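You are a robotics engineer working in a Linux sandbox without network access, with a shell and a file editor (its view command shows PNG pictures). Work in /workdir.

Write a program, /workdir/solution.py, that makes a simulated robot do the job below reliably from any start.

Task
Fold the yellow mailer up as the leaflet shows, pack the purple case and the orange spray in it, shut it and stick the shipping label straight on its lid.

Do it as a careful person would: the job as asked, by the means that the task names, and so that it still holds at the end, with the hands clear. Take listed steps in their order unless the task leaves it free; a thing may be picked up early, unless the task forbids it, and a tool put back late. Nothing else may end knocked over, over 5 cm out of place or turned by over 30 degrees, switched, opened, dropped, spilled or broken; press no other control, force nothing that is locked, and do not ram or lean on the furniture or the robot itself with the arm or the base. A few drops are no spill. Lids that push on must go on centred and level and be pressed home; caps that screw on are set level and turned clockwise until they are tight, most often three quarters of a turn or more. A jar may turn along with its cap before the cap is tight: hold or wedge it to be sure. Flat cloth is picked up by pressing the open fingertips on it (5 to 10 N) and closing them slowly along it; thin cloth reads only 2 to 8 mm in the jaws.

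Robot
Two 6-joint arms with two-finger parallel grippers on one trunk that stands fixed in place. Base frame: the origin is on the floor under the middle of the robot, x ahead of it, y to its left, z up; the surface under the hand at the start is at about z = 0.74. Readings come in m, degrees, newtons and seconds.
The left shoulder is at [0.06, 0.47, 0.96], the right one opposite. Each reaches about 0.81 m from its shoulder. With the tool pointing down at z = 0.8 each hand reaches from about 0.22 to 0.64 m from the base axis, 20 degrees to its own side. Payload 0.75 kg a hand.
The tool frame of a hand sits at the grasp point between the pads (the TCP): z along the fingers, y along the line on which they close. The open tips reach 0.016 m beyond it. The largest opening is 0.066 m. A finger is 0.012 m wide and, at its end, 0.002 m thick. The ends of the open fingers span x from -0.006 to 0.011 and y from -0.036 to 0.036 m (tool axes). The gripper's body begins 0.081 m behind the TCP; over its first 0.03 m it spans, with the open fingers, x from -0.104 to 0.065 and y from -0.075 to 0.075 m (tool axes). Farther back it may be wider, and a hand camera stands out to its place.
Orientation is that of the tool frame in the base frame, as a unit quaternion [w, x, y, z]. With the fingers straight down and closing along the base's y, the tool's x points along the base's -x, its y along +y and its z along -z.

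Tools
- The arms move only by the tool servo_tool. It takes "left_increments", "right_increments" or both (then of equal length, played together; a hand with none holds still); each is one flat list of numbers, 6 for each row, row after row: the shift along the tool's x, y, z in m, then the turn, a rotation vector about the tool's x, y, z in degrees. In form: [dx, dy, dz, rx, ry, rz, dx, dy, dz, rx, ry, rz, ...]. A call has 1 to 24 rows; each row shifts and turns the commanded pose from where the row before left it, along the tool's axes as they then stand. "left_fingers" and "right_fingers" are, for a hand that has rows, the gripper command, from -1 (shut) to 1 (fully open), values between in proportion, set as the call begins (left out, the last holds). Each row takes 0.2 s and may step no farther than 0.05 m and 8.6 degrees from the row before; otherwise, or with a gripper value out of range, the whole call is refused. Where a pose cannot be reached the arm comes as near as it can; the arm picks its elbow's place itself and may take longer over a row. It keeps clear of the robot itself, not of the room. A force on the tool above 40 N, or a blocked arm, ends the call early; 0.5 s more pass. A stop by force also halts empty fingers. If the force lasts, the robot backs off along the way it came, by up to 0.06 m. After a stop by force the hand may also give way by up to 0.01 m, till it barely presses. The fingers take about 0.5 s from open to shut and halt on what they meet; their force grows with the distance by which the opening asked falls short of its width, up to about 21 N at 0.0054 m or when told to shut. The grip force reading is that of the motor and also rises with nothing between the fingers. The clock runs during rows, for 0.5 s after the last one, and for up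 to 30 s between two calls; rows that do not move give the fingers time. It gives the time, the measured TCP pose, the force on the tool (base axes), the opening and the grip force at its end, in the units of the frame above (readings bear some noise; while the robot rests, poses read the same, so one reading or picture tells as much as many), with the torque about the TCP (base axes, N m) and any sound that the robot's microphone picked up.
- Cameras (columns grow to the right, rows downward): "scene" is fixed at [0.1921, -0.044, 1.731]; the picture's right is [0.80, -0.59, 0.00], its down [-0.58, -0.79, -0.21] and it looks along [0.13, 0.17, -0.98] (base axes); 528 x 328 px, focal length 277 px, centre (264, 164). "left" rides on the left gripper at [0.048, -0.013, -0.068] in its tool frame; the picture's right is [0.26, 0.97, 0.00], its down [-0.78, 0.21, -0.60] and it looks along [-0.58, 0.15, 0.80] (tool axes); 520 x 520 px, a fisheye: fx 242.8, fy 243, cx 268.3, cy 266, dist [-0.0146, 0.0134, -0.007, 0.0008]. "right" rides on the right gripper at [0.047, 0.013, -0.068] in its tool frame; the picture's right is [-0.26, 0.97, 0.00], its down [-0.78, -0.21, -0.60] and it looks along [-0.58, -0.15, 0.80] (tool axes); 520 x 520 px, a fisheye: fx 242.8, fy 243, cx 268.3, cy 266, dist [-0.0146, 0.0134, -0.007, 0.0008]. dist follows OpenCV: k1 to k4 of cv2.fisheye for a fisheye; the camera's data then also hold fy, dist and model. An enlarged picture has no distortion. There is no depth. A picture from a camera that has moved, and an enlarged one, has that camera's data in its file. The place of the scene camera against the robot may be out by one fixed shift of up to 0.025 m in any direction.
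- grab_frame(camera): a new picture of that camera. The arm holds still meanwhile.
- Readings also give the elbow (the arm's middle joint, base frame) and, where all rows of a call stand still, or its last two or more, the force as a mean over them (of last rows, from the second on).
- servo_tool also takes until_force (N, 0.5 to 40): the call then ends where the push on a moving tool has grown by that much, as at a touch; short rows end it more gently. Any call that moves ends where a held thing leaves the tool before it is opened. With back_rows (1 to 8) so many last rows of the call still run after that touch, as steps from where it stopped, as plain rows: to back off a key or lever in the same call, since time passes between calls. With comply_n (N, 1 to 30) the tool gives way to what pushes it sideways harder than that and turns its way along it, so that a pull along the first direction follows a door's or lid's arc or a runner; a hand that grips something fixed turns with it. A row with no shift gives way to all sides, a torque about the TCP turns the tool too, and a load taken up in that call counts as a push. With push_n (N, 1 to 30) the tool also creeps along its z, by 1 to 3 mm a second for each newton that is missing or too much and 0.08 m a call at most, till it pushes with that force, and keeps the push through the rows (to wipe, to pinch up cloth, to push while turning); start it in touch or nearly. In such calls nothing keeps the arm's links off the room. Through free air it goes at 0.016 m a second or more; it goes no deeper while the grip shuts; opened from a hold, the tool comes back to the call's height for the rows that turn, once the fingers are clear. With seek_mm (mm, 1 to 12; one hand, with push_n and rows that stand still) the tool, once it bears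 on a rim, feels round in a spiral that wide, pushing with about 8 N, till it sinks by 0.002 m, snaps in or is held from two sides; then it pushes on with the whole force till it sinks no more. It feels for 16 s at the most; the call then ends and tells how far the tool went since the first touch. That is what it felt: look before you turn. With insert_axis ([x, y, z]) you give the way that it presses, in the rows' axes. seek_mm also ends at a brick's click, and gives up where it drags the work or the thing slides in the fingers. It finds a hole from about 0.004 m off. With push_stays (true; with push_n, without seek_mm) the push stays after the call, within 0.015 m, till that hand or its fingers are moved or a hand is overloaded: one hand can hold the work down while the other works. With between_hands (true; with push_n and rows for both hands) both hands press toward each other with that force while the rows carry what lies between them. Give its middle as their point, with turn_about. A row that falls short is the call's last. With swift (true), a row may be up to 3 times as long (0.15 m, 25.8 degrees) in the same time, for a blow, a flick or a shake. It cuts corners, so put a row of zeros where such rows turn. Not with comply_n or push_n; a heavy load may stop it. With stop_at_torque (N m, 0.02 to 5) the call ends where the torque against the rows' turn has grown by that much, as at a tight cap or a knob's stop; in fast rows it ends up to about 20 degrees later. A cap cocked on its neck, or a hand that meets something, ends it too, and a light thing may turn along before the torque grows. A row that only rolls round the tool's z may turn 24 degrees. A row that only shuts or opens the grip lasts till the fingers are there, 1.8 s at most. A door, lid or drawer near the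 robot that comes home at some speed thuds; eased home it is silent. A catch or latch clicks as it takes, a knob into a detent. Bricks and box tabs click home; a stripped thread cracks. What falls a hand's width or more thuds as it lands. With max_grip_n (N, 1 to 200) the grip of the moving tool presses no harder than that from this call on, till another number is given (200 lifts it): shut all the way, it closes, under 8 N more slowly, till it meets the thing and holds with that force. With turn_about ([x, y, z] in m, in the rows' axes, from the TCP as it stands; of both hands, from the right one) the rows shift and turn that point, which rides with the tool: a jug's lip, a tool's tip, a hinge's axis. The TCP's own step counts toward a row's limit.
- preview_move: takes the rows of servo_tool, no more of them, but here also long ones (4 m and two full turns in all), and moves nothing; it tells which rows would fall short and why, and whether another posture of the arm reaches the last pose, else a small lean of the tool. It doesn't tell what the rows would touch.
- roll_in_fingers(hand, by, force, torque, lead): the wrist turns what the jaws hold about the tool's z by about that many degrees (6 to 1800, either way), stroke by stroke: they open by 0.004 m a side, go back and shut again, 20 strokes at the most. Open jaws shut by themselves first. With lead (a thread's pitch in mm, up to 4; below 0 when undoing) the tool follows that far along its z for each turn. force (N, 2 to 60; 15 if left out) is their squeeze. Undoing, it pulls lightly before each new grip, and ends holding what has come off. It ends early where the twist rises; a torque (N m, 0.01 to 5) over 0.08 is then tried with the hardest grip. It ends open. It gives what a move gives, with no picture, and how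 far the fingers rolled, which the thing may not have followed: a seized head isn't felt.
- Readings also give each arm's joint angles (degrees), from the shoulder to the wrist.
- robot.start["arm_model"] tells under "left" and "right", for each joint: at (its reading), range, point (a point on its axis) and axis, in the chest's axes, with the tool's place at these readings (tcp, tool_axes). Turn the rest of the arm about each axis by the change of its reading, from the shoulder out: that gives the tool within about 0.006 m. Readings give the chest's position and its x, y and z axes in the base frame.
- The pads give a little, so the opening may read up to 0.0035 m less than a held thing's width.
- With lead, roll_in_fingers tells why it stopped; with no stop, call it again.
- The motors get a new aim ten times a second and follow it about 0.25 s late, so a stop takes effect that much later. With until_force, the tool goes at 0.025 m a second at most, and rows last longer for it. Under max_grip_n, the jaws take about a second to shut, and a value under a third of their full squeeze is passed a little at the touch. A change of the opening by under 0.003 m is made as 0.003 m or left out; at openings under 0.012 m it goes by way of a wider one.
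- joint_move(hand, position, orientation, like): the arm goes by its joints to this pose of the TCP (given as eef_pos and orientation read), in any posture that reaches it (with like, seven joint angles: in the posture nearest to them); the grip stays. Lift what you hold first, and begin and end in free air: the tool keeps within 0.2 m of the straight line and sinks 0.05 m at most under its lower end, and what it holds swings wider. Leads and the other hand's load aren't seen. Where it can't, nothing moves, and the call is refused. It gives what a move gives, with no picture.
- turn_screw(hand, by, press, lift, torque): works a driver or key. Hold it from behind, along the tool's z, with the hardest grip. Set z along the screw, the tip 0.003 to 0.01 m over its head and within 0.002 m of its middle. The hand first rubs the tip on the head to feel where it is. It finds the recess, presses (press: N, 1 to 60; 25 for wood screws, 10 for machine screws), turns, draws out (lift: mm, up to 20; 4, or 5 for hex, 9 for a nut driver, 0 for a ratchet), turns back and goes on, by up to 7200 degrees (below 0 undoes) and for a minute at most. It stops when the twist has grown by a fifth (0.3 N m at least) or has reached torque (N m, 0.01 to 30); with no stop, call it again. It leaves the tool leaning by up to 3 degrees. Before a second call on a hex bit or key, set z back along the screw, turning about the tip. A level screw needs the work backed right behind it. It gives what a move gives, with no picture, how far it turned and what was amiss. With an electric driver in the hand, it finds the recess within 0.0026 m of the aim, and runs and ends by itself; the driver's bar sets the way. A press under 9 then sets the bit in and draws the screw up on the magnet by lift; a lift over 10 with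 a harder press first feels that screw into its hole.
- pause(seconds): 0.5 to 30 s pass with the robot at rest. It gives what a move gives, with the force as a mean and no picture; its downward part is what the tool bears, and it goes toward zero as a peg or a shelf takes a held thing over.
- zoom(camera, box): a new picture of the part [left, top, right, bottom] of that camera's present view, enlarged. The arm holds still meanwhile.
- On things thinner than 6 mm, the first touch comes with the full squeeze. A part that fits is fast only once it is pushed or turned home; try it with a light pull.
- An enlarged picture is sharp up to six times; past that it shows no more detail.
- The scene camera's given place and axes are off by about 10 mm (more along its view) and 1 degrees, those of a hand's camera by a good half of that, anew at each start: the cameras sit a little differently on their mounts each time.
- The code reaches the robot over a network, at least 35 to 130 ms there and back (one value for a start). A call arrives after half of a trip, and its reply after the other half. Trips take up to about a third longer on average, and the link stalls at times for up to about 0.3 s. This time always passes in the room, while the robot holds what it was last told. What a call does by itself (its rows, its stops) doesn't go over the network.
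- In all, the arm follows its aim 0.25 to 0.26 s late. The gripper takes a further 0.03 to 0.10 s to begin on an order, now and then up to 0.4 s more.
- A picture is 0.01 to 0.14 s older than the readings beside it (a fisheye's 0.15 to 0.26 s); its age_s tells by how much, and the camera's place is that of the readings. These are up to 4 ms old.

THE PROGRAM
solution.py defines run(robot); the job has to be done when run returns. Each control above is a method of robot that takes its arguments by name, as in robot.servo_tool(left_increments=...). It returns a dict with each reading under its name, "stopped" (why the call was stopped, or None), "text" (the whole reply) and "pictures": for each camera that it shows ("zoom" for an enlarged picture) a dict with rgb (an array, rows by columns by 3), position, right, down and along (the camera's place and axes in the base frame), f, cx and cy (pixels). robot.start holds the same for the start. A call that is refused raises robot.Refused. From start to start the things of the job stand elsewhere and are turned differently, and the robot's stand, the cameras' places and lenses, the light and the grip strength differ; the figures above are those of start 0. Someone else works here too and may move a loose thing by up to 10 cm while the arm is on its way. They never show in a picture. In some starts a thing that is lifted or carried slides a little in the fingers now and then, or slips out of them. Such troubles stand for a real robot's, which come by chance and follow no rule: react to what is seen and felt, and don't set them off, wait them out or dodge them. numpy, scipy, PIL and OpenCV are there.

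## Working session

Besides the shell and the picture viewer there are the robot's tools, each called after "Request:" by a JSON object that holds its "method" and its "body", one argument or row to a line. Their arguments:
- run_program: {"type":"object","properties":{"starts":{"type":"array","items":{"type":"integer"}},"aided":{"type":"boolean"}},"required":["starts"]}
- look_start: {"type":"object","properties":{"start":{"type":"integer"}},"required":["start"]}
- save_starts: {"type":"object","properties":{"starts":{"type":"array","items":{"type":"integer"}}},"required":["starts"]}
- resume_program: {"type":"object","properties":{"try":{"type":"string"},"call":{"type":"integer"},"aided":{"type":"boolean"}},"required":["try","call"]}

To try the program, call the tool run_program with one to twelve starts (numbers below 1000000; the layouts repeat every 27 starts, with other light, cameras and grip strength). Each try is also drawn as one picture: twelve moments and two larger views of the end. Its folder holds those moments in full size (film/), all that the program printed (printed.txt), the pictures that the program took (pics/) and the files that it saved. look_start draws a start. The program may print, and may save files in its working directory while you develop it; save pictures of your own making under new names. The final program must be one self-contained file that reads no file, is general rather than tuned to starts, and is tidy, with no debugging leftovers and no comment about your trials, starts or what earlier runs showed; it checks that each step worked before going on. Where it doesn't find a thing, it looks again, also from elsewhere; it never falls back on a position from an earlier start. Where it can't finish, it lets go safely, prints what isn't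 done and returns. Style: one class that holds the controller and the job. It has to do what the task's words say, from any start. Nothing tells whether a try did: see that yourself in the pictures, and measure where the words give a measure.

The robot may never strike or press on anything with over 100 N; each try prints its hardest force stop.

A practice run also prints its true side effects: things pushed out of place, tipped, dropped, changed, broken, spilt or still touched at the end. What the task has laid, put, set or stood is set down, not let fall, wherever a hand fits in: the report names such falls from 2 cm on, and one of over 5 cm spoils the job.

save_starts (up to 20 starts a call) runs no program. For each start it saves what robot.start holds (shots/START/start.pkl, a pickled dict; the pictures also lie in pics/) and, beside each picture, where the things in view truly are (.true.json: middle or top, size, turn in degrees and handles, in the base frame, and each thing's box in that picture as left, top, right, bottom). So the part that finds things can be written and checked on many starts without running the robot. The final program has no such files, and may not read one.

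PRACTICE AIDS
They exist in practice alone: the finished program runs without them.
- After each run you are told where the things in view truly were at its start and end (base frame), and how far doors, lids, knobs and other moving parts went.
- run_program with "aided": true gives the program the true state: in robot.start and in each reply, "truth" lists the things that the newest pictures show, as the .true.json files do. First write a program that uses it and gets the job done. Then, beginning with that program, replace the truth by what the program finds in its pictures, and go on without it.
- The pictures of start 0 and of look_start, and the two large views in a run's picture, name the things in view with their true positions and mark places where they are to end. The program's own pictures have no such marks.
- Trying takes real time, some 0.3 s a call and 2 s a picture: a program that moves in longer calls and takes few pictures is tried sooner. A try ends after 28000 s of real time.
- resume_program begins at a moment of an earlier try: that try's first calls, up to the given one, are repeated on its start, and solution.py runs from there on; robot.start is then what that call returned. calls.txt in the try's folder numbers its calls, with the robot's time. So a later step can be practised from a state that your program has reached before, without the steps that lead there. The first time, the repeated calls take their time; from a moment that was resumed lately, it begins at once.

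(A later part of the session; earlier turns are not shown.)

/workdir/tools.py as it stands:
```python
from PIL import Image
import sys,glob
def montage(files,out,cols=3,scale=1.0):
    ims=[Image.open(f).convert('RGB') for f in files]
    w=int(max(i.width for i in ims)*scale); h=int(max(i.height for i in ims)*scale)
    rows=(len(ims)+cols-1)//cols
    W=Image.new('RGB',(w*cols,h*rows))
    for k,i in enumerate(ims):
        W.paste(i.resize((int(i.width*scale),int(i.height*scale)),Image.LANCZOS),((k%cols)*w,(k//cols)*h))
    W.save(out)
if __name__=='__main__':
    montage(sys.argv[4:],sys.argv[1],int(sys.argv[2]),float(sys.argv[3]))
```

```bash
cd /workdir && cat src/3_see.py; cat dev.py; cat mk.sh; cat tmp/probe.py
```

```text
    # ------------------------------------------------------------------ the mailer's model

    @property
    def place(self):
        return self.belief[PLACE]

    def fold(self, crease):
        return self.belief[FOLD[crease]]

    def at(self, point, axes, pad=0.0, edge=3.5):
        """The pose that brings a spot of the fingertips to a point of the mailer's frame.

        The spot lies `pad` along the jaws' line and `edge` across it.
        """
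        x, y, yaw = self.place
        axes = rz(yaw) @ axes
        return [x, y, MAT] + rz(yaw) @ np.asarray(point, float) - axes @ [edge, pad, 0], axes

    def in_mailer(self, point):
        x, y, yaw = self.place
        return (np.asarray(point) - [x, y, MAT]) @ rz(yaw)

    @staticmethod
    def panel_frames(belief):
        """Rotation and shift that carry each panel from the flat blank to where it is."""
        frames = {"floor": (rz(belief[2]), np.array([*belief[:2], MAT + 1.5]))}
        for name in CREASES:
            parent, pivot, axis, _ = PANELS[name]
            (axes, shift), bend = frames[parent], turn(np.multiply(axis, belief[FOLD[name]]))
            frames[name] = (axes @ bend, shift + axes @ (pivot - bend @ pivot))
        return frames

    def on(self, panel, x, y, folds):
        """A point of the flat blank in the mailer's frame, were these creases so folded."""
        belief = self.belief.copy()
        belief[[FOLD[name] for name in folds]] = list(folds.values())
        axes, shift = self.panel_frames(belief)[panel]
        return self.in_mailer(axes @ [x, y, 0] + shift)

    def edge_points(self, belief):
        """The edge points of all panels and their directions, in the base frame."""
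        axes, shifts = (np.array(part)[OWNERS] for part in zip(*self.panel_frames(belief).values()))
        return np.einsum("nij,nj->ni", axes, POINTS) + shifts, np.einsum("nij,nj->ni", axes, TANGENTS)

    # ------------------------------------------------------------------ pictures

    def make_view(self, camera, picture):
        """A picture with its colour masks and the points where yellow card meets the green mat."""
        u, _, v = np.linalg.svd(np.c_[picture["right"], picture["down"], picture["along"]])
        view = dict(picture, camera=camera, told=(1000 * np.array(picture["position"]), u @ v))
        if camera != SCENE:
            view["joints"] = self.joints(camera)
        rgb = cv2.GaussianBlur(picture["rgb"].astype(np.float32), (0, 0), .8)
        hue, saturation, value = view["hsv"] = cv2.split(cv2.cvtColor(rgb, cv2.COLOR_RGB2HSV))
        view["yellow"] = (hue > 30) & (hue < 62) & (saturation > .45) & (value > 40)
        view["green"] = (hue > 95) & (hue < 185) & (saturation > .2) & (value > 22) & (value < 190)
        warmth = rgb[..., 0] - rgb[..., 2]
        slope = np.dstack([cv2.Sobel(warmth, cv2.CV_32F, 1 - k, k) / 8 for k in (0, 1)])
        steep = np.linalg.norm(slope, axis=2)
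        rows, columns = np.nonzero(steep > 6)
        spots, peak = np.c_[columns, rows].astype(float), steep[rows, columns]
        inward = slope[rows, columns] / peak[:, None]
        before, after = self.sample(steep, spots - inward, 1), self.sample(steep, spots + inward, 1)
        keep = ((peak >= before) & (peak > after) & self.sample(view["yellow"], spots + 3 * inward)
                & self.sample(view["green"], spots - 3.5 * inward))
        offset = (before - after)[keep] / (before - 2 * peak + after)[keep] / 2
        view["spots"], view["inward"] = spots[keep] + inward[keep] * offset[:, None], inward[keep]
        return view

    @staticmethod
    def sample(image, pixels, order=0):
        return map_coordinates(image, [pixels[..., 1], pixels[..., 0]], order=order)

    def photograph(self, camera, points=None):
        """A new view; the scene camera enlarges the part around the points, or around the mailer."""
        if camera != SCENE:
            return self.make_view(camera, self.call("grab_frame", camera=NAME[camera])["pictures"][NAME[camera]])
        points = self.edge_points(self.belief)[0] if points is None else points
        pixels = self.project(self.overview, self.camera_pose(self.overview), points)
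        size = self.overview["rgb"].shape[1::-1]
        low = np.clip(pixels.min(0) - 14, 0, np.subtract(size, 50))
        high = np.clip(pixels.max(0) + 14, low + 50, size)
        box = [int(edge) for edge in (*low, *high)]
        return self.make_view(SCENE, self.call("zoom", camera="scene", box=box)["pictures"]["zoom"])

    def camera_pose(self, view, belief=None):
        """Where the camera of a view truly was."""
        errors = (self.belief if belief is None else belief)[RIG[view["camera"]]]
        position, axes = view["told"]
        if view["camera"] == SCENE:
            return position + errors[:3], turn(errors[3:]) @ axes
        tcp, told = self.forward(view["camera"], view["joints"])
        tip, tool = self.true_pose(view["camera"], view["joints"], errors)
        mount = told.T @ (position - tcp) - [0, 0, TIP] + errors[6:9]
        return tip + tool @ mount, tool @ turn(errors[9:12]) @ told.T @ axes

    @staticmethod
    def project(view, pose, points):
        x, y, z = np.moveaxis((points - pose[0]) @ pose[1], -1, 0)
        if "dist" in view:
            radius = np.hypot(x, y) + 1e-9
            angle = np.arctan2(radius, z)
            scale = angle * np.polyval([*view["dist"][::-1], 1], np.minimum(angle, 1.5) ** 2) / radius
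        else:
            scale = 1 / np.maximum(z, 1)
        return np.stack([view["cx"] + view["f"] * scale * x, view["cy"] + view.get("fy", view["f"]) * scale * y], -1)

    def plan_view(self, view, centre, height, reach, slope=(0, 0)):
        """A millimetre grid around a centre, rows along x and columns along y, and its pixels."""
        x, y = np.mgrid[-reach:reach + 1, -reach:reach + 1]
        grid = np.dstack([centre[0] + x, centre[1] + y, height + slope[0] * x + slope[1] * y])
        return grid, self.project(view, self.camera_pose(view), grid)

    # ------------------------------------------------------------------ following the mailer

    def silhouette(self, view, pose, points, tangents):
        """Which edge points bound the mailer in a view, their pixels and the inward direction."""
        pixels = self.project(view, pose, points)
        height, width = view["yellow"].shape
        mask = np.zeros((2 * height, 2 * width), np.uint8)
        corners = np.clip(16 * pixels, -3e4, 3e4).round().astype(np.int32)
        for strip in STRIPS:
            cv2.fillPoly(mask, [corners[strip]], 1, shift=3)
        normal = (self.project(view, pose, points + tangents) - pixels) @ [[0, 1], [-1, 0]]
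        normal /= np.linalg.norm(normal, axis=1, keepdims=True) + 1e-9
        ahead, behind = (self.sample(mask, 2 * pixels + k * normal).astype(int) for k in (2.2, -2.2))
        framed = ((pixels > 3) & (pixels < (width - 4, height - 4))).all(1)
        chosen = np.nonzero(framed & (ahead != behind))[0]
        return chosen, pixels[chosen], (normal * (ahead - behind)[:, None])[chosen]

    def twists(self, view, belief, frames):
        """How each estimated value moves each panel against the camera: shift and turn a unit."""
        twists = np.zeros((len(PANELS), 6, len(belief)))
        degree = np.radians(1)
        twists[:, 0, 0] = twists[:, 1, 1] = 1
        twists[:, :, 2] = degree * np.array([belief[1], -belief[0], 0, 0, 0, 1])
        for number, name in enumerate(PANELS):
            while name != "floor":
                parent, pivot, axis, _ = PANELS[name]
                axes, shift = frames[parent]
                spin = degree * axes @ axis
                twists[number, :, FOLD[name]] = np.r_[np.cross(axes @ pivot + shift, spin), spin]
                name = parent
        position, axes = self.camera_pose(view, belief)
        for index in RIG[view["camera"]]:
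            moved, turned = self.camera_pose(view, belief + .01 * (np.arange(len(belief)) == index))
            spin = 100 * degree * turn_of(turned @ axes.T)
            twists[:, :, index] = -np.r_[100 * (moved - position) + np.cross(position, spin), spin]
        return twists

    def evidence(self, view, belief, tolerance):
        """Normal equations that draw the model's outline onto the outline in one view."""
        pose = self.camera_pose(view, belief)
        points, tangents = self.edge_points(belief)
        chosen, pixels, inward = self.silhouette(view, pose, points, tangents)
        if min(len(chosen), len(view["spots"])) < 30:
            return 0, 0
        gap, match = cKDTree(np.c_[pixels, 25 * inward]).query(np.c_[view["spots"], 25 * view["inward"]])
        points, pixels, inward, owners = points[chosen[match]], pixels[match], inward[match], OWNERS[chosen[match]]
        miss = ((view["spots"] - pixels) * inward).sum(1)
        scale = view["f"] / np.linalg.norm(points - pose[0], axis=1)
        allowed = np.maximum(tolerance * scale, 1)
        paired = gap < 3 * allowed + 3 * scale + 8
        weight = paired / (1 + (miss / allowed) ** 2) ** 2 / (4 * allowed ** 2 + scale ** 2)
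        pull = np.stack([((self.project(view, pose, points + unit) - pixels) * inward).sum(1) for unit in np.eye(3)], 1)
        twists = self.twists(view, belief, self.panel_frames(belief))
        slopes = np.einsum("ni,nij->nj", np.c_[pull, np.cross(points, pull)], twists[owners])
        # Each picture has a small error of its own: the camera's shift and turn, and an edge bias.
        own = np.c_[.4 * pull, np.radians(.03 if view["camera"] == SCENE else .1) * np.cross(points - pose[0], pull),
                    np.full(len(pull), .5)]
        table = np.c_[slopes, miss]
        shared = table.T @ (own * weight[:, None])
        normal = (table.T @ (table * weight[:, None])
                  - shared @ np.linalg.solve(own.T @ (own * weight[:, None]) + np.eye(7), shared.T))
        return normal[:-1, :-1], normal[:-1, -1]

    def agreement(self, belief):
        """Share of the outline, where nothing hides it, with card inside and mat outside."""
        points, tangents = self.edge_points(belief)
        right = seen = 0
        for view in self.views:
            pose = self.camera_pose(view, belief)
            chosen, pixels, inward = self.silhouette(view, pose, points, tangents)
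            reach = inward * (2 + 2 * view["f"] / np.linalg.norm(points[chosen] - pose[0], axis=1))[:, None]
            (card_in, card_out), (mat_in, mat_out) = (
                [self.sample(view[colour], pixels + k * reach) for k in (1, -1)] for colour in ("yellow", "green"))
            right += (card_in & mat_out).sum()
            seen += (card_in & mat_out | mat_in | card_out).sum()
        return right / (seen + 30)

    def refine(self, start, guess, doubt, tolerances=COARSE + FINE):
        """Fit a doubtful guess to the views from a starting point; gives the estimate, its doubt and its worth."""
        belief, prior = start, np.linalg.inv(doubt)
        for tolerance in tolerances:
            normal, pull = prior, prior @ (guess - belief)
            for view in self.views:
                more, further = self.evidence(view, belief, tolerance)
                normal, pull = normal + more, pull + further
            belief = belief + np.linalg.solve(normal, pull)
        return belief, np.linalg.inv(normal), self.agreement(belief)

    def search(self, reach):
        """The estimate moved to the place at which the mailer covers the most yellow."""
        points = self.edge_points(self.belief)[0]
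        middles = np.array([points[OWNERS == number].mean(0) for number in range(len(PANELS))])
        probes = self.in_mailer(np.r_[points[::23], (points + middles[OWNERS])[::41] / 2])
        steps = np.arange(-reach, reach + 1, 10)
        shifts = np.array([(x, y, 0) for x in steps for y in steps]) + [*self.place[:2], MAT]
        maps = [cv2.GaussianBlur(view["yellow"] - 1.0 * view["green"], (0, 0), 2) for view in self.views]
        best, found = -np.inf, self.belief.copy()
        for yaw in self.place[2] + np.arange(-32, 33, 8):
            spread = shifts[:, None] + probes @ rz(yaw).T
            score = sum(self.sample(image, self.project(view, self.camera_pose(view), spread)).sum(1)
                        for view, image in zip(self.views, maps))
            if score.max() > best:
                best, found[PLACE] = score.max(), (*shifts[score.argmax(), :2], yaw)
        return found

    def update(self, loose, still=False):
        """Take the views into the estimate; gives whether they bear it out.

        `loose` names the creases that were worked on and may be far from where they are believed, each
        with other angles worth trying, such as the one it had before.
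        """
        def better(fit, start, guess, margin):
            other = self.refine(start, guess, doubt)
            return other if other[2] > fit[2] + margin else fit

        spread = np.zeros(len(SPREAD))
        if not still:
            spread[PLACE], spread[list(FOLD.values())] = (15, 15, 4), 1
            spread[[FOLD[name] for name in loose]] = 12
        doubt = self.doubt + np.diag(spread ** 2)
        fit = self.refine(self.belief, self.belief, doubt)
        if fit[2] < .8:
            doubt[PLACE, PLACE] += np.square([0, 0, 0] if still else [80, 80, 20])
            fit = better(fit, self.search(140), self.belief, .01)
        for name, others in loose.items():
            nearby = [self.fold(name) + change for change in (-30, 30) if fit[2] < .8]
            for angle in [angle for angle in others if abs(angle - self.fold(name)) > 25] + nearby:
                start = fit[0].copy()
                start[FOLD[name]] = angle
                fit = better(fit, start, start, .035)
        as_expected = not still and np.linalg.norm(fit[0][:2] - self.place[:2]) < 12
        borne_out = fit[2] > (.52 if as_expected else .6)
        if borne_out:
            self.belief, self.doubt, _ = fit
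        return borne_out

    def look(self, expected=None, others=()):
        """Find the mailer anew, given the angles at which the creases last worked on should stand."""
        expected = expected or {}
        loose = {name: (self.fold(name), *others) for name in expected}
        self.belief[[FOLD[name] for name in expected]] = list(expected.values())
        for _ in range(2):
            self.views = [self.photograph(camera) for camera in (SCENE, *HANDS)]
            if self.update(loose):
                return
        raise RuntimeError("the mailer does not look as it should")


# ======== dev harness (not part of the final program)
import pickle, os, time, re, inspect
np.set_printoptions(precision=1,suppress=True,linewidth=200)
SHORT={'front':'F','back':'B','lid':'lid','tuck':'tuck'}; TRUE={'front wall':'front','back wall':'back','lid':'lid','tuck flap':'tuck'}
for _s in HANDS:
    for _k,_v,_t in(('front ear','fe','front ear'),('back ear','be','back ear'),('wing','w','lid wing'),('outer','o','outer wall'),('top','t','wall top'),('inner','i','inner wall')):
        SHORT[_s,_k]=NAME[_s][0].upper()+_v; TRUE[NAME[_s]+' '+_t]=(_s,_k)
class Dev(MailerJob):
    def __init__(s,robot):
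        super().__init__(robot); s.n=0; s.log=[]; s.things={t['name']:t for t in robot.start.get('truth',[])}; s.off=None; s.live={}; s.out=open('dev.txt','w'); s.stage=''
        s.faults=[[*x.split(':')[:2],int(x.split(':')[2])] for x in globals().get('FAULTS',{}).get(int(os.getcwd().split('start')[-1]),'').split()]
    def say(s,*a): print(*a,file=s.out,flush=True)
    def call(s,control,**kw):
        try: r=super().call(control,**kw)
        except RuntimeError as e: s.say(s.n,'REFUSED',control,e); raise
        s.n+=1; s.live={t['name']:t for t in r.get('truth',[])}; s.things.update(s.live)
        if control in('grab_frame','zoom'): s.seen={**getattr(s,'seen',{}),**s.live}
        else: s.seen={}
        s.log.append(dict(n=s.n,stage=s.stage,control=control,r={k:v for k,v in r.items() if k!='pictures'},goal=dict(s.goal),command=dict(s.command)))
        for l in r['text'].split('\n'):
            if 'heard' in l: s.say(s.n,'HEARD',l[-60:])
        if r.get('stopped') or 'out of reach' in r['text']: s.say(s.n,'STOP',r['stopped'],*[l for l in r['text'].split('\n') if 'out of reach' in l])
        return r
    def truth(s,T):
        return {TRUE[n[14:]]:t['now'] for n,t in T.items() if n[14:] in TRUE}
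    def tplace(s):
        t=s.things.get('yellow mailer')
        return None if t is None else np.array([*np.array(t['centre'][:2])*1e3,wrap(t['yaw']+90,180)])
    def play(s,tracks,opening=None,free=False):
        super().play(tracks,opening,free); s.report(tracks,free)
    def grip(s,h,o): super().grip(h,o); s.report([h],False)
    def report(s,tracks,free):
        o=f'{s.n} {s.stage}'
        for h in tracks:
            o+=f' {NAME[h][0]}{s.in_mailer(s.pose(h)[0]).round().astype(int)} e{(s.pose(h)[0]-s.aimed(h)[0]).round().astype(int)}{"f" if free else ""} F{np.round(s.reading[NAME[h]+"_ft_force"]).astype(int)} op{s.opening(h):.1f}'
        fd=s.live.get('label feeder')
        if fd:
            v=np.array([*np.array(fd['centre'][:2])*1e3,fd['yaw']])
            if abs(v-getattr(s,'fd',v)).max()>.8: o+=f' NOTE FEEDER{v-s.fd}'
            if not hasattr(s,'fd') or abs(v-s.fd).max()>.8: s.fd=v
        A=s.truth(s.live); old=getattr(s,'shown',{}); ch={k:v for k,v in A.items() if abs(v-old.get(k,0))>1.5}; s.shown={**old,**ch}
        if s.off is not None: o+=f' M{s.tplace()+s.off-s.place}'+(f' tilt{s.things["yellow mailer"]["tilt"]}' if s.things["yellow mailer"]["tilt"] else '')
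        s.say(re.sub(r'\[ +','[',re.sub(' +',' ',o)),*[f'{SHORT[k]}={v:.0f}' for k,v in ch.items()],)
        stack=[f.function for f in inspect.stack(0)]
        for f in s.faults:
            if f[0]==s.stage and f[1] in stack and 'let_go' not in stack:
                f[2]-=1
                if f[2]==0: raise RuntimeError('INJECTED '+f[1])
    def learn_trail(s,h,t):
        q=s.joints(h); s.log[-1].setdefault('trail',[]).append((h,s.trail_terms(h,q),s.command[h]-q,q-s.goal[h])); super().learn_trail(h,t)
    def find_label(s,*a):
        f=super().find_label(*a); t=s.things.get('shipping label'); s.say(s.n,'LABEL',f,t and (np.array(t['centre'])*1e3,t['yaw']+90,t['tilt'])); return f
    def item(s,name,f,base):
        t=s.things.get(name); s.say(s.n,'ITEM',name[7:],*(f and (f[0].round(),round(f[1])) or ['none']),'true',*(t and ((np.array(t['centre'])*1e3).round(),t['yaw']+90,t['tilt']) or [])); return f
    def find_case(s,*a): return s.item('purple case',super().find_case(*a),a[3])
    def find_spray(s,*a): return s.item('orange spray',super().find_spray(*a),a[3])
    def rock_side(s,h):
        n=s.n; super().rock_side(h); s.say(s.n,'NOTE rocks',s.n-n-1)
    def label_in_hand(s):
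        f=super().label_in_hand(); s.say(s.n,'INHAND',f); return f
    def photograph(s,camera,points=None):
        v=super().photograph(camera,points); s.log[-1]['view']={k:x for k,x in v.items() if k not in('hsv','yellow','green')}; s.log[-1]['belief']=s.belief.copy(); return v
    def update(s,loose,still=False):
        s.log and s.log[-1].update(prior=(s.belief.copy(),s.doubt.copy(),dict(loose),still,len(s.views)))
        t=time.process_time(); ok=super().update(loose,still); A=s.truth(getattr(s,'seen',{})); P=s.tplace()
        s.log and s.log[-1].update(post=s.belief.copy(),true=(P,A))
        if still and P is not None: s.off=s.place-P
        s.say(s.n,'LOOK',s.stage,f'{s.agreement(s.belief):.2f}' if ok else 'FAIL',f'{time.process_time()-t:.1f}s',s.place,*(['err',s.place-P-(0 if still else s.off)] if P is not None else []),
              *[f'{SHORT[k]}={s.fold(k):.0f}'+(f'/{A[k]:.0f}' if k in A else '') for k in CREASES if k in loose or abs(s.fold(k)-A.get(k,s.fold(k)))>4])
        return ok
    def steps(s):
        steps=super().steps(); names=[f.__name__ for f in steps]; R=globals().get('RESUME'); first=0
        if R:
            d=pickle.load(open(f'/workdir/runs/{R[0]}/snap_{R[1]}.pkl','rb')); s.__dict__.update(d); first=names.index(R[1])
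            if globals().get('RESYNC'):
                s.reading=dict(s.robot.start); s.goal={h:s.joints(h) for h in HANDS}; s.jaws={h:s.opening(h) for h in HANDS}
                for h in HANDS: s.anchor(h,s.joints(h))
                RESYNC(s); s.look({c:s.fold(c) for c in CREASES},others=(0,45,90))
        last=names.index(globals().get('LAST') or names[-1])
        def wrapped(f):
            def g():
                s.stage=f.__name__; pickle.dump({k:v for k,v in s.__dict__.items() if k not in('robot','log','out','faults')},open(f'snap_{s.stage}.pkl','wb')); s.say('==',s.stage,'from call',s.n)
                try: f()
                except RuntimeError as e: s.say('TROUBLE',s.n,e); raise
                finally: s.say('END',s.stage,s.n,f"t{s.reading['clock']:.0f}",s.tplace(),*[f'{SHORT[k]}={v:.0f}' for k,v in s.truth(s.things).items() if abs(v-getattr(s,'ended',{}).get(k,0))>2.5]); s.ended=s.truth(s.things)
            g.__name__=f.__name__; return g
        return [wrapped(f) for f in steps[first:last+1]]
def run(robot):
    j=Dev(robot)
    try: j.work()
    finally: pickle.dump(j.log,open('log.pkl','wb'))
#!/bin/sh
# mk.sh [LAST] [RESUME_RUN STEP]  -> dev build in solution.py
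cd /workdir; cat src/[0-9]_*.py dev.py > solution.py
[ -n "$1" ] && [ "$1" != - ] && echo "LAST='$1'" >> solution.py
if [ -n "$2" ]; then R=$(basename $(ls -d runs/$2*)); echo "RESUME=('$R','$3')" >> solution.py; echo $R; grep "== $3 " runs/$R/dev.txt; head -3 runs/$R/calls.txt | cut -c1-150; fi
python3 -c "import ast;ast.parse(open('solution.py').read())"
import numpy as np
def run(robot):
    s=robot.start
    for k in('clock','left_eef_pos','left_orientation','left_ft_force','left_opening','right_eef_pos','right_orientation','right_ft_force','right_opening'): print(k,s[k])
    for cam in('left','right'):
        r=robot.grab_frame(camera=cam)
```

```bash
cd /workdir && wc -l runs/109_start5427/calls.txt runs/109_start5421/calls.txt; grep -E "zoom|grab" runs/109_start5427/calls.txt | awk '{printf "%s:%s ", $1, substr($4,1,1)}' | tail -c 700; echo; sed -n 360,404p runs/109_start5427/calls.txt | tr '\n' ';'; echo; grep -E "zoom|grab" runs/109_start5421/calls.txt | awk '{printf "%s:%s ", $1, substr($4,1,1)}' | tail -c 700; echo; cat runs/109_start5427/pics/422_left.json
```

```text
  542 runs/109_start5427/calls.txt
  615 runs/109_start5421/calls.txt
 1157 total
4:g 7:g 10:g 13:g 16:g 19:g 22:g 25:g 29:g 32:g 35:g 39:g 42:g 45:g 48:g 51:g 55:z 57:g 59:g 61:z 62:g 63:g 70:z 71:g 72:g 88:z 89:g 90:g 95:z 96:g 97:g 107:z 108:g 109:g 115:z 116:g 117:g 134:z 135:g 136:g 142:z 143:g 144:g 159:z 160:g 161:g 179:z 180:g 181:g 184:z 185:g 186:g 199:z 200:g 201:g 213:z 214:g 215:g 219:z 220:g 221:g 231:z 232:g 233:g 278:z 279:g 280:g 293:z 294:g 295:g 301:z 302:g 303:g 341:z 342:g 343:g 344:z 345:g 346:g 348:g 351:g 358:g 365:g 366:z 367:g 368:g 370:g 373:g 383:g 386:g 393:g 400:g 402:z 403:g 404:g 418:z 419:g 420:g 433:z 434:g 435:g 447:z 448:g 449:g 462:z 463:g 464:g 476:z 477:g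 478:g 498:z 499:g 500:g 502:z 503:g 504:g 507:g 515:g 539:z 540:g 541:g 
360 681.2 s servo_tool;361 682.6 s servo_tool;362 683.5 s servo_tool;363 686.3 s servo_tool;364 687.1 s servo_tool;365 687.1 s grab_frame;366 687.3 s zoom;367 687.4 s grab_frame;368 687.5 s grab_frame;369 691.5 s servo_tool;370 691.6 s grab_frame;371 693.6 s servo_tool;372 695.2 s servo_tool;373 695.3 s grab_frame;374 696.8 s servo_tool;375 699.1 s servo_tool;376 700.6 s servo_tool;377 701.4 s servo_tool;378 703.5 s servo_tool;379 704.3 s joint_move;380 705.1 s joint_move;381 706.0 s servo_tool;382 708.2 s servo_tool;383 708.3 s grab_frame;384 710.6 s servo_tool;385 712.2 s servo_tool;386 712.2 s grab_frame;387 713.7 s servo_tool;388 716.1 s servo_tool;389 717.2 s servo_tool;390 718.0 s servo_tool;391 720.1 s servo_tool;392 723.7 s servo_tool;393 723.7 s grab_frame;394 726.1 s servo_tool;395 727.9 s servo_tool;396 729.2 s servo_tool;397 730.2 s servo_tool;398 732.6 s servo_tool;399 733.6 s servo_tool;400 733.6 s grab_frame;401 736.3 s servo_tool;402 736.4 s zoom;403 736.4 s grab_frame;404 736.5 s grab_frame;
57:g 59:g 61:z 62:g 63:g 70:z 71:g 72:g 100:z 101:g 102:g 107:z 108:g 109:g 119:z 120:g 121:g 127:z 128:g 129:g 146:z 147:g 148:g 154:z 155:g 156:g 171:z 172:g 173:g 191:z 192:g 193:g 196:z 197:g 198:g 211:z 212:g 213:g 225:z 226:g 227:g 231:z 232:g 233:g 243:z 244:g 245:g 290:z 291:g 292:g 305:z 306:g 307:g 313:z 314:g 315:g 354:z 355:g 356:g 357:z 358:g 359:g 361:g 364:g 371:g 378:g 379:z 380:g 381:g 383:g 386:g 393:g 400:g 402:z 403:g 404:g 418:z 419:g 420:g 433:z 434:g 435:g 447:z 448:g 449:g 462:z 463:g 464:g 476:z 477:g 478:g 498:z 499:g 500:g 508:z 509:g 510:g 512:z 513:g 514:g 530:z 531:g 532:g 552:z 553:g 554:g 562:z 563:g 564:g 566:z 567:g 568:g 584:z 585:g 586:g 606:z 607:g 608:g 
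{"position": [0.4988, 0.3514, 0.9091], "right": [-0.1646, 0.9851, -0.0502], "down": [0.7873, 0.1619, 0.5949], "along": [0.5942, 0.0583, -0.8022], "f": 242.8, "cx": 268.3, "cy": 266.0, "fy": 243.0, "dist": [-0.0146, 0.0134, -0.007, 0.0008], "model": "fisheye", "age_s": 0.168}
```

```bash
cd /workdir; sh mk.sh -; P=runs/109_start5421/pics; python3 tools.py tmp/a.png 3 0.95 $P/530_zoom.png $P/586_zoom.png $P/642_zoom.png $P/553_zoom.png $P/609_zoom.png $P/665_zoom.png; for r in runs/10[0-9]_* runs/09[5-9]_*; do echo -n "$(basename $r):$(grep -c joint_move $r/calls.txt) "; done
```

```text
100_start5400:6 100_start5401:8 100_start5402:2 100_start5403:6 100_start5404:12 100_start5405:8 100_start5406:4 100_start5407:6 100_start5408:8 101_start5402:4 102_start5402:2 103_start5402:2 104_start5402:6 105_start5402:6 106_start5402:6 106_start6030:6 106_start6031:6 106_start6032:4 106_start6042:2 107_start6030:2 107_start6031:4 107_start6033:6 107_start6034:6 107_start6035:4 108_start5409:4 108_start5410:4 108_start5411:6 108_start5412:6 108_start5413:2 108_start5414:4 108_start5415:4 108_start5416:6 108_start5417:10 108_start5418:6 108_start5419:6 108_start5420:4 109_start5421:10 109_start5422:6 109_start5423:6 109_start5424:4 109_start5425:8 109_start5426:8 109_start5427:10 109_start5428:10 109_start5429:6 095_start2162:8 095_start2170:8 095_start2182:4 095_start2183:8 095_start2184:6 095_start2185:6 096_start14142:6 096_start16180:10 096_start27182:2 096_start31415:6 096_start57721:6 096_start66260:4 097_start14142:2 097_start35:6 097_start40:6 097_start48:2 098_start14142:10 098_start48:4 098_start75:4 099_start102:6 099_start48:4 099_start50:8 099_start62:4 099_start75:8 099_start78:6 
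```

View /workdir/tmp/a.png

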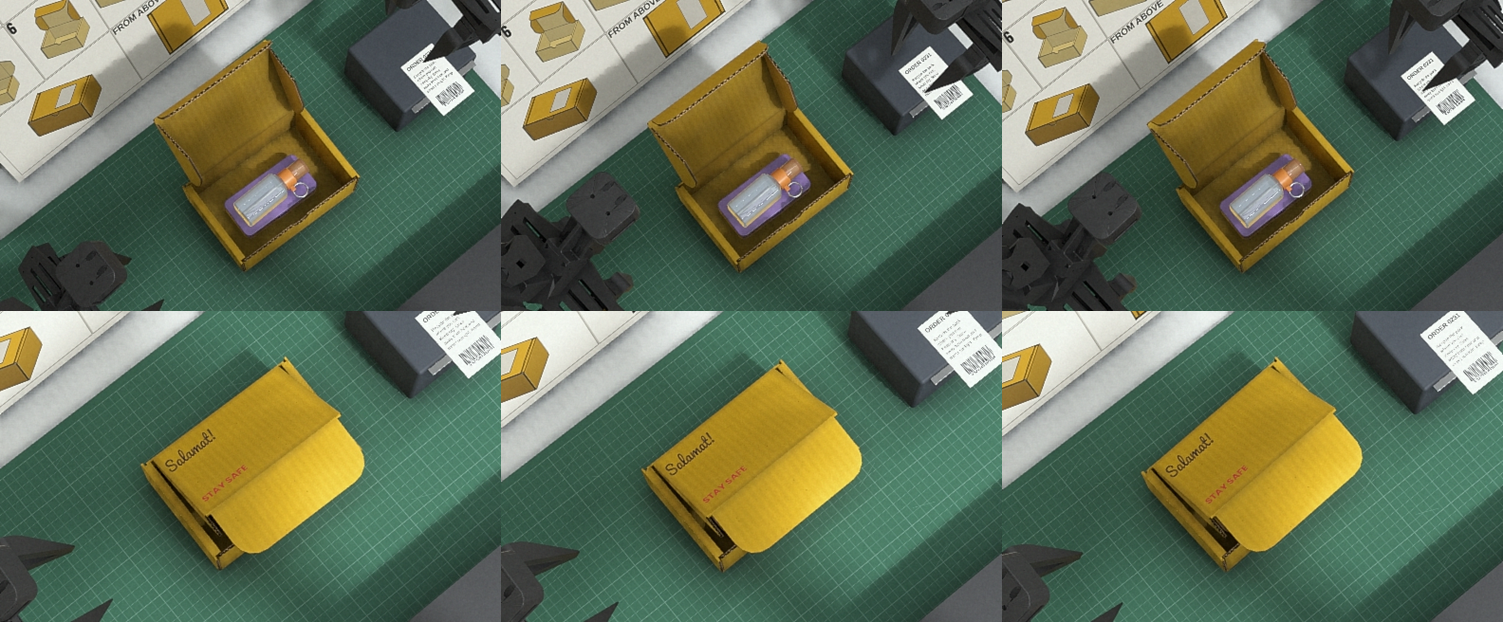

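Request:
{"method": "run_program", "body": {
  "starts": [5421,5427,5428],
  "aided": true
}}

```text
start 5421: the program ran to its end; ended at 1044 s after 537 calls; force stops 0; side effects: none; picture: runs/110_start5421/film.png
truly, at the start (base frame, m): yellow mailer middle [0.25, 0.176, 0.749], turned -90.0 degrees; purple case middle [0.341, 0.502, 0.759], turned -169.0 degrees; yellow mailer inside top [0.254, 0.176, 0.751], turned -90.0 degrees; orange spray middle [0.489, 0.448, 0.765], turned -96.0 degrees; shipping label middle [0.36, -0.136, 0.823], turned -90.0 degrees; yellow mailer right back ear middle [0.339, 0.065, 0.749], turned to 0.0 degrees (shut 90.0, open 0.0); yellow mailer right lid wing middle [0.43, 0.076, 0.749], turned to 0.0 degrees (shut 90.0, open 0.0); label feeder middle [0.403, -0.136, 0.785], turned -90.0 degrees; yellow mailer right wall top middle [0.25, 0.021, 0.749], turned to -0.0 degrees (shut 90.0, open 0.0); yellow mailer right inner wall middle [0.25, -0.013, 0.749], turned to -0.0 degrees (shut 90.0, open 0.0); yellow mailer right outer wall middle [0.25, 0.056, 0.749], turned to 0.0 degrees (shut 90.0, open 0.0); yellow mailer back wall middle [0.341, 0.176, 0.749], turned to -0.0 degrees (shut 90.0, open 0.0); packing board middle [0.342, 0.176, 0.744], turned -90.0 degrees; yellow mailer lid middle [0.429, 0.176, 0.749], turned to 0.0 degrees (shut 90.0, open 0.0); yellow mailer right front ear middle [0.161, 0.065, 0.749], turned to -0.0 degrees (shut 90.0, open 0.0); yellow mailer tuck flap middle [0.515, 0.176, 0.749], turned to 0.0 degrees (shut 90.0, open 0.0)
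truly, at the end (base frame, m): yellow mailer inside top [0.401, 0.102, 0.751], turned -90.0 degrees; shipping label middle [0.397, 0.082, 0.812], turned -89.0 degrees; yellow mailer right wall top middle [0.397, 0.017, 0.813], turned to 83.6 degrees (shut 90.0, open 0.0); yellow mailer left wall top middle [0.397, 0.187, 0.813], turned to 89.0 degrees (shut 90.0, open 0.0); yellow mailer right lid wing middle [0.398, 0.027, 0.787], turned to 95.5 degrees (shut 90.0, open 0.0); yellow mailer right outer wall middle [0.397, 0.014, 0.781], turned to 89.6 degrees (shut 90.0, open 0.0); yellow mailer right inner wall middle [0.397, 0.021, 0.782], turned to 95.7 degrees (shut 90.0, open 0.0); yellow mailer left outer wall middle [0.397, 0.191, 0.781], turned to 89.6 degrees (shut 90.0, open 0.0); yellow mailer left lid wing middle [0.398, 0.177, 0.787], turned to 94.7 degrees (shut 90.0, open 0.0); yellow mailer left inner wall middle [0.397, 0.183, 0.782], turned to 90.4 degrees (shut 90.0, open 0.0); label feeder middle [0.405, -0.136, 0.785], turned -90.0 degrees; yellow mailer lid middle [0.398, 0.102, 0.81], turned to 91.5 degrees (shut 90.0, open 0.0); yellow mailer front wall middle [0.338, 0.102, 0.781], turned to 89.6 degrees (shut 90.0, open 0.0); yellow mailer tuck flap middle [0.341, 0.102, 0.78], turned to 88.1 degrees (shut 90.0, open 0.0); packing board middle [0.344, 0.176, 0.744], turned -90.0 degrees; yellow mailer back wall middle [0.456, 0.102, 0.781], turned to 90.8 degrees (shut 90.0, open 0.0)
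truly, parts that move: yellow mailer right back ear turns from 90 (shut) to 0 (open) degrees: 0 at the start, -28.5 to 141.2 on the way, 89.5 at the end; yellow mailer right lid wing turns from 90 (shut) to 0 (open) degrees: 0 at the start, -3.9 to 161.6 on the way, 95.5 at the end; yellow mailer right wall top turns from 90 (shut) to 0 (open) degrees: -0 at the start, -0 to 99.7 on the way, 83.6 at the end; yellow mailer right inner wall turns from 90 (shut) to 0 (open) degrees: -0 at the start, -0 to 109.1 on the way, 95.7 at the end; yellow mailer right outer wall turns from 90 (shut) to 0 (open) degrees: 0 at the start, -0.1 to 90.5 on the way, 89.6 at the end; yellow mailer back wall turns from 90 (shut) to 0 (open) degrees: -0 at the start, -0 to 148.3 on the way, 90.8 at the end; yellow mailer lid turns from 90 (shut) to 0 (open) degrees: 0 at the start, -56 to 91.5 on the way, 91.5 at the end; yellow mailer right front ear turns from 90 (shut) to 0 (open) degrees: -0 at the start, -72.6 to 143.9 on the way, 89.5 at the end
The mailer is folded, packed, shut and labelled.

start 5427: the program ran to its end; ended at 986 s after 525 calls; force stops 0; side effects: none; picture: runs/110_start5427/film.png
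truly, at the start (base frame, m): yellow mailer middle [0.3, 0.076, 0.749], turned -90.0 degrees; purple case middle [0.306, 0.376, 0.759], turned -174.0 degrees; yellow mailer inside top [0.304, 0.076, 0.751], turned -90.0 degrees; orange spray middle [0.539, 0.348, 0.765], turned -96.0 degrees; shipping label middle [0.41, -0.236, 0.823], turned -90.0 degrees; yellow mailer right back ear middle [0.389, -0.035, 0.749], turned to 0.0 degrees (shut 90.0, open 0.0); yellow mailer right outer wall middle [0.3, -0.044, 0.749], turned to 0.0 degrees (shut 90.0, open 0.0); yellow mailer right wall top middle [0.3, -0.079, 0.749], turned to -0.0 degrees (shut 90.0, open 0.0); yellow mailer back wall middle [0.391, 0.076, 0.749], turned to -0.0 degrees (shut 90.0, open 0.0); yellow mailer right inner wall middle [0.3, -0.113, 0.749], turned to -0.0 degrees (shut 90.0, open 0.0); packing board middle [0.392, 0.076, 0.744], turned -90.0 degrees; yellow mailer right lid wing middle [0.48, -0.024, 0.749], turned to 0.0 degrees (shut 90.0, open 0.0); yellow mailer right front ear middle [0.211, -0.035, 0.749], turned to -0.0 degrees (shut 90.0, open 0.0); yellow mailer lid middle [0.479, 0.076, 0.749], turned to 0.0 degrees (shut 90.0, open 0.0); yellow mailer front wall middle [0.21, 0.076, 0.749], turned to 0.0 degrees (shut 90.0, open 0.0); yellow mailer left back ear middle [0.389, 0.187, 0.749], turned to 0.0 degrees (shut 90.0, open 0.0)
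truly, at the end (base frame, m): yellow mailer inside top [0.388, 0.102, 0.751], turned -91.0 degrees; shipping label middle [0.384, 0.082, 0.812], turned -91.0 degrees; yellow mailer right wall top middle [0.383, 0.017, 0.813], turned to 81.1 degrees (shut 90.0, open 0.0); yellow mailer left wall top middle [0.385, 0.188, 0.812], turned to 94.0 degrees (shut 90.0, open 0.0); yellow mailer right lid wing middle [0.384, 0.026, 0.787], turned to 91.3 degrees (shut 90.0, open 0.0); yellow mailer right outer wall middle [0.383, 0.014, 0.781], turned to 89.6 degrees (shut 90.0, open 0.0); yellow mailer right inner wall middle [0.383, 0.021, 0.783], turned to 98.1 degrees (shut 90.0, open 0.0); yellow mailer left outer wall middle [0.385, 0.191, 0.781], turned to 89.6 degrees (shut 90.0, open 0.0); yellow mailer left lid wing middle [0.386, 0.178, 0.787], turned to 93.7 degrees (shut 90.0, open 0.0); yellow mailer left inner wall middle [0.385, 0.184, 0.781], turned to 85.3 degrees (shut 90.0, open 0.0); yellow mailer lid middle [0.384, 0.102, 0.81], turned to 91.5 degrees (shut 90.0, open 0.0); yellow mailer front wall middle [0.325, 0.103, 0.781], turned to 89.6 degrees (shut 90.0, open 0.0); yellow mailer tuck flap middle [0.328, 0.103, 0.78], turned to 88.1 degrees (shut 90.0, open 0.0); packing board middle [0.393, 0.076, 0.744], turned -90.0 degrees; yellow mailer back wall middle [0.442, 0.102, 0.781], turned to 90.8 degrees (shut 90.0, open 0.0); label feeder middle [0.454, -0.236, 0.785], turned -90.0 degrees
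truly, parts that move: yellow mailer right back ear turns from 90 (shut) to 0 (open) degrees: 0 at the start, -26.1 to 143 on the way, 89.5 at the end; yellow mailer right outer wall turns from 90 (shut) to 0 (open) degrees: 0 at the start, -0.1 to 90.5 on the way, 89.6 at the end; yellow mailer right wall top turns from 90 (shut) to 0 (open) degrees: -0 at the start, -0 to 99.7 on the way, 81.1 at the end; yellow mailer back wall turns from 90 (shut) to 0 (open) degrees: -0 at the start, -0 to 147.1 on the way, 90.8 at the end; yellow mailer right inner wall turns from 90 (shut) to 0 (open) degrees: -0 at the start, -0 to 109.7 on the way, 98.1 at the end; yellow mailer right lid wing turns from 90 (shut) to 0 (open) degrees: 0 at the start, -1.5 to 156.6 on the way, 91.3 at the end; yellow mailer right front ear turns from 90 (shut) to 0 (open) degrees: -0 at the start, -68.3 to 143.9 on the way, 89.5 at the end; yellow mailer lid turns from 90 (shut) to 0 (open) degrees: 0 at the start, -53.9 to 91.5 on the way, 91.5 at the end
The mailer is folded, packed, shut and labelled.

start 5428: the program ran to its end; ended at 1007 s after 522 calls; force stops 0; side effects: none; picture: runs/110_start5428/film.png
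truly, at the start (base frame, m): yellow mailer middle [0.3, 0.076, 0.749], turned -90.0 degrees; purple case middle [0.345, 0.369, 0.759], turned 180.0 degrees; yellow mailer inside top [0.304, 0.076, 0.751], turned -90.0 degrees; orange spray middle [0.531, 0.421, 0.765], turned 62.0 degrees; shipping label middle [0.41, -0.236, 0.823], turned -90.0 degrees; yellow mailer right back ear middle [0.389, -0.035, 0.749], turned to 0.0 degrees (shut 90.0, open 0.0); yellow mailer right outer wall middle [0.3, -0.044, 0.749], turned to 0.0 degrees (shut 90.0, open 0.0); yellow mailer back wall middle [0.391, 0.076, 0.749], turned to -0.0 degrees (shut 90.0, open 0.0); packing board middle [0.392, 0.076, 0.744], turned -90.0 degrees; yellow mailer right wall top middle [0.3, -0.079, 0.749], turned to -0.0 degrees (shut 90.0, open 0.0); yellow mailer right lid wing middle [0.48, -0.024, 0.749], turned to 0.0 degrees (shut 90.0, open 0.0); yellow mailer right inner wall middle [0.3, -0.113, 0.749], turned to -0.0 degrees (shut 90.0, open 0.0); yellow mailer lid middle [0.479, 0.076, 0.749], turned to 0.0 degrees (shut 90.0, open 0.0); yellow mailer right front ear middle [0.211, -0.035, 0.749], turned to -0.0 degrees (shut 90.0, open 0.0); yellow mailer front wall middle [0.21, 0.076, 0.749], turned to 0.0 degrees (shut 90.0, open 0.0); yellow mailer left back ear middle [0.389, 0.187, 0.749], turned to 0.0 degrees (shut 90.0, open 0.0)
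truly, at the end (base frame, m): yellow mailer inside top [0.398, 0.091, 0.751], turned -88.0 degrees; shipping label middle [0.394, 0.069, 0.812], turned -88.0 degrees; yellow mailer right wall top middle [0.396, 0.006, 0.813], turned to 81.1 degrees (shut 90.0, open 0.0); yellow mailer left wall top middle [0.391, 0.176, 0.813], turned to 88.8 degrees (shut 90.0, open 0.0); yellow mailer right lid wing middle [0.397, 0.014, 0.787], turned to 91.3 degrees (shut 90.0, open 0.0); yellow mailer right outer wall middle [0.396, 0.002, 0.781], turned to 89.6 degrees (shut 90.0, open 0.0); yellow mailer right inner wall middle [0.396, 0.009, 0.783], turned to 98.2 degrees (shut 90.0, open 0.0); yellow mailer left outer wall middle [0.391, 0.179, 0.781], turned to 89.6 degrees (shut 90.0, open 0.0); yellow mailer left lid wing middle [0.393, 0.166, 0.787], turned to 93.1 degrees (shut 90.0, open 0.0); yellow mailer left inner wall middle [0.392, 0.172, 0.782], turned to 90.5 degrees (shut 90.0, open 0.0); yellow mailer lid middle [0.394, 0.091, 0.81], turned to 91.5 degrees (shut 90.0, open 0.0); yellow mailer front wall middle [0.335, 0.089, 0.781], turned to 89.6 degrees (shut 90.0, open 0.0); yellow mailer tuck flap middle [0.338, 0.089, 0.78], turned to 88.1 degrees (shut 90.0, open 0.0); packing board middle [0.393, 0.076, 0.744], turned -90.0 degrees; yellow mailer back wall middle [0.452, 0.092, 0.781], turned to 90.8 degrees (shut 90.0, open 0.0); label feeder middle [0.454, -0.236, 0.785], turned -90.0 degrees
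truly, parts that move: yellow mailer right back ear turns from 90 (shut) to 0 (open) degrees: 0 at the start, -22.7 to 141.8 on the way, 89.5 at the end; yellow mailer right outer wall turns from 90 (shut) to 0 (open) degrees: 0 at the start, -0.1 to 90.4 on the way, 89.6 at the end; yellow mailer back wall turns from 90 (shut) to 0 (open) degrees: -0 at the start, -0 to 145.9 on the way, 90.8 at the end; yellow mailer right wall top turns from 90 (shut) to 0 (open) degrees: -0 at the start, -0 to 99.7 on the way, 81.1 at the end; yellow mailer right lid wing turns from 90 (shut) to 0 (open) degrees: 0 at the start, -2.2 to 159.8 on the way, 91.3 at the end; yellow mailer right inner wall turns from 90 (shut) to 0 (open) degrees: -0 at the start, -0 to 108.7 on the way, 98.2 at the end; yellow mailer lid turns from 90 (shut) to 0 (open) degrees: 0 at the start, -55 to 91.5 on the way, 91.5 at the end; yellow mailer right front ear turns from 90 (shut) to 0 (open) degrees: -0 at the start, -56.9 to 143.1 on the way, 89.5 at the end
The mailer is folded, packed, shut and labelled.
```

```bash
cd /workdir && cat dv.sh; for s in 5421 5427; do sh dv.sh 110_start$s shut_lid shut_lid; done; sh mk.sh shut_lid 110_start5421 shut_lid; echo "def RESYNC(s): pass" >> solution.py
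```

```text
#!/bin/sh
# dv.sh RUN FROMSTEP [TOSTEP]: compact dev.txt
f=$(ls -d /workdir/runs/$1* | head -1)/dev.txt
awk -v a="$2" -v b="${3:-$2}" '/^==/{if(on&&last)exit; if($2==a)on=1; if($2==b)last=1} on' $f | sed -E 's/^([0-9]+ (LOOK )?)[a-z_]+ /\1/; s/ +/ /g; s/\[ /[/g; s/ \]/]/g; s/-0\. /0 /g; s/\. / /g; s/\.\]/]/g'
== shut_lid from call 473
474 l[-23 147 146] e[-1 1 0]f F[3 -1 5] op55.7 M[0.4 0 0.3]
475 l[-23 81 86] e[-1 0 0]f F[-9 5 4] op55.7 M[0.4 0 0.3]
476 l[-13 83 73] e[9 -5 20] F[-8 2 26] op55.7 M[0.4 0 0.3]
477 r[131 -130 156] e[-1 0 0]f F[-11 -5 4] op45.5 M[0.4 0 0.3]
478 r[132 -42 155] e[0 0 0]f F[-16 -12 5] op45.5 M[0.4 0 0.3]
479 r[47 -41 178] e[2 0 5]f F[13 11 -4] op45.8 M[0.4 0 0.3] tuck=66 lid=3
480 r[-15 -37 126] e[-4 3 6]f F[8 9 -2] op46.0 M[0.4 0 0.3] tuck=103 lid=44
481 r[-29 -37 102] e[-4 3 2]f F[0 3 7] op46.2 M[0.4 0 0.3] tuck=107 lid=60
482 r[-36 -40 83] e[0 0 -1] F[1 3 5] op46.2 M[0.4 0 0.3] tuck=109 lid=71
483 l[-22 187 156] e[0 1 0] F[-2 -1 -7] op55.7 M[1.4 0 0.3] tuck=107
484 STOP stopped in row 4 (right hand): the held thing left the tool; the commanded pose is now the measured one
487 r[-35 -30 92] e[5 -2 -2] F[-6 -10 3] op45.8 M[3.4 0 1.3] tuck=101 lid=74
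488 r[-44 -30 91] e[5 -2 -1] F[10 13 -5] op63.8 M[3.4 0 1.3]
489 r[-48 -29 67] e[5 -1 1] F[-2 -5 7] op63.8 M[3.4 0 1.3] tuck=88 lid=92
491 r[-50 -29 168] e[3 -1 -4] F[0 0 -7] op63.8 M[3.4 0 1.3]
492 r[2 -198 188] e[2 -1 -3]f F[11 11 -2] op63.8 M[3.4 0 1.3]
495 LOOK 0.96 2.1s [394.4 103.1 0.1] err [-0.7 -1 0.2] lid=91 tuck=90 Lw=100/95 Rt=86/81 Ri=93/98
END shut_lid 495 t968 [397 103 0] lid=92 tuck=88
== shut_lid from call 461
462 l[-22 146 145] e[0 0 0]f F[3 0 5] op55.6 M[0.9 0.2 -0]
463 l[-23 80 86] e[-1 -1 0]f F[-8 4 4] op55.6 M[0.9 0.2 -0]
464 l[-14 81 72] e[8 -7 20] F[-7 -1 25] op55.6 M[-0.1 0.2 -0]
465 r[130 -128 157] e[0 2 1]f F[-13 -5 5] op45.6 M[-0.1 0.2 -0]
466 r[130 -42 155] e[-1 0 -1]f F[-16 -12 6] op45.6 M[-0.1 0.2 -0]
467 r[46 -41 177] e[1 0 4]f F[14 9 -5] op45.8 M[-0.1 0.2 -0] tuck=62 lid=6
468 r[-13 -37 126] e[-3 3 5]f F[7 8 -1] op46.0 M[-0.1 0.2 -0] tuck=104 lid=46
469 r[-29 -35 100] e[-5 5 1]f F[0 2 6] op46.0 M[0.9 0.2 -0] lid=63
470 r[-36 -39 84] e[0 1 1] F[2 5 5] op46.2 M[0.9 0.2 -0] tuck=108 lid=70
471 l[-22 185 155] e[0 -1 -1] F[-2 -1 -8] op55.6 M[0.9 0.2 1] tuck=106
472 STOP stopped in row 4 (right hand): the held thing left the tool; the commanded pose is now the measured one
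475 r[-36 -32 92] e[4 -4 -1] F[-5 -10 3] op45.6 M[2.9 -0.8 1] tuck=102 lid=73
476 r[-44 -30 92] e[5 -3 0] F[9 13 -5] op63.6 M[2.9 -0.8 1]
477 r[-47 -30 70] e[5 -2 4] F[1 -1 6] op63.8 M[2.9 -0.8 1] tuck=90 lid=90
479 r[-49 -31 170] e[3 -3 -2] F[0 0 -7] op63.6 M[2.9 -0.8 1] tuck=88
480 r[3 -200 190] e[3 -4 -1]f F[10 11 0] op63.6 M[2.9 -0.8 1]
483 LOOK 0.97 1.9s [383.2 105.8 -0.3] err [-0.7 -0.8 0.3] lid=91 tuck=90 Lt=85/95 Li=92/85 Rw=86/91 Rt=88/81 Ri=91/98
END shut_lid 483 t913 [383 104 -1] lid=92 tuck=88
110_start5421
== shut_lid from call 473
1 0.8 s joint_move
2 2.5 s servo_tool
3 3.6 s pause
```

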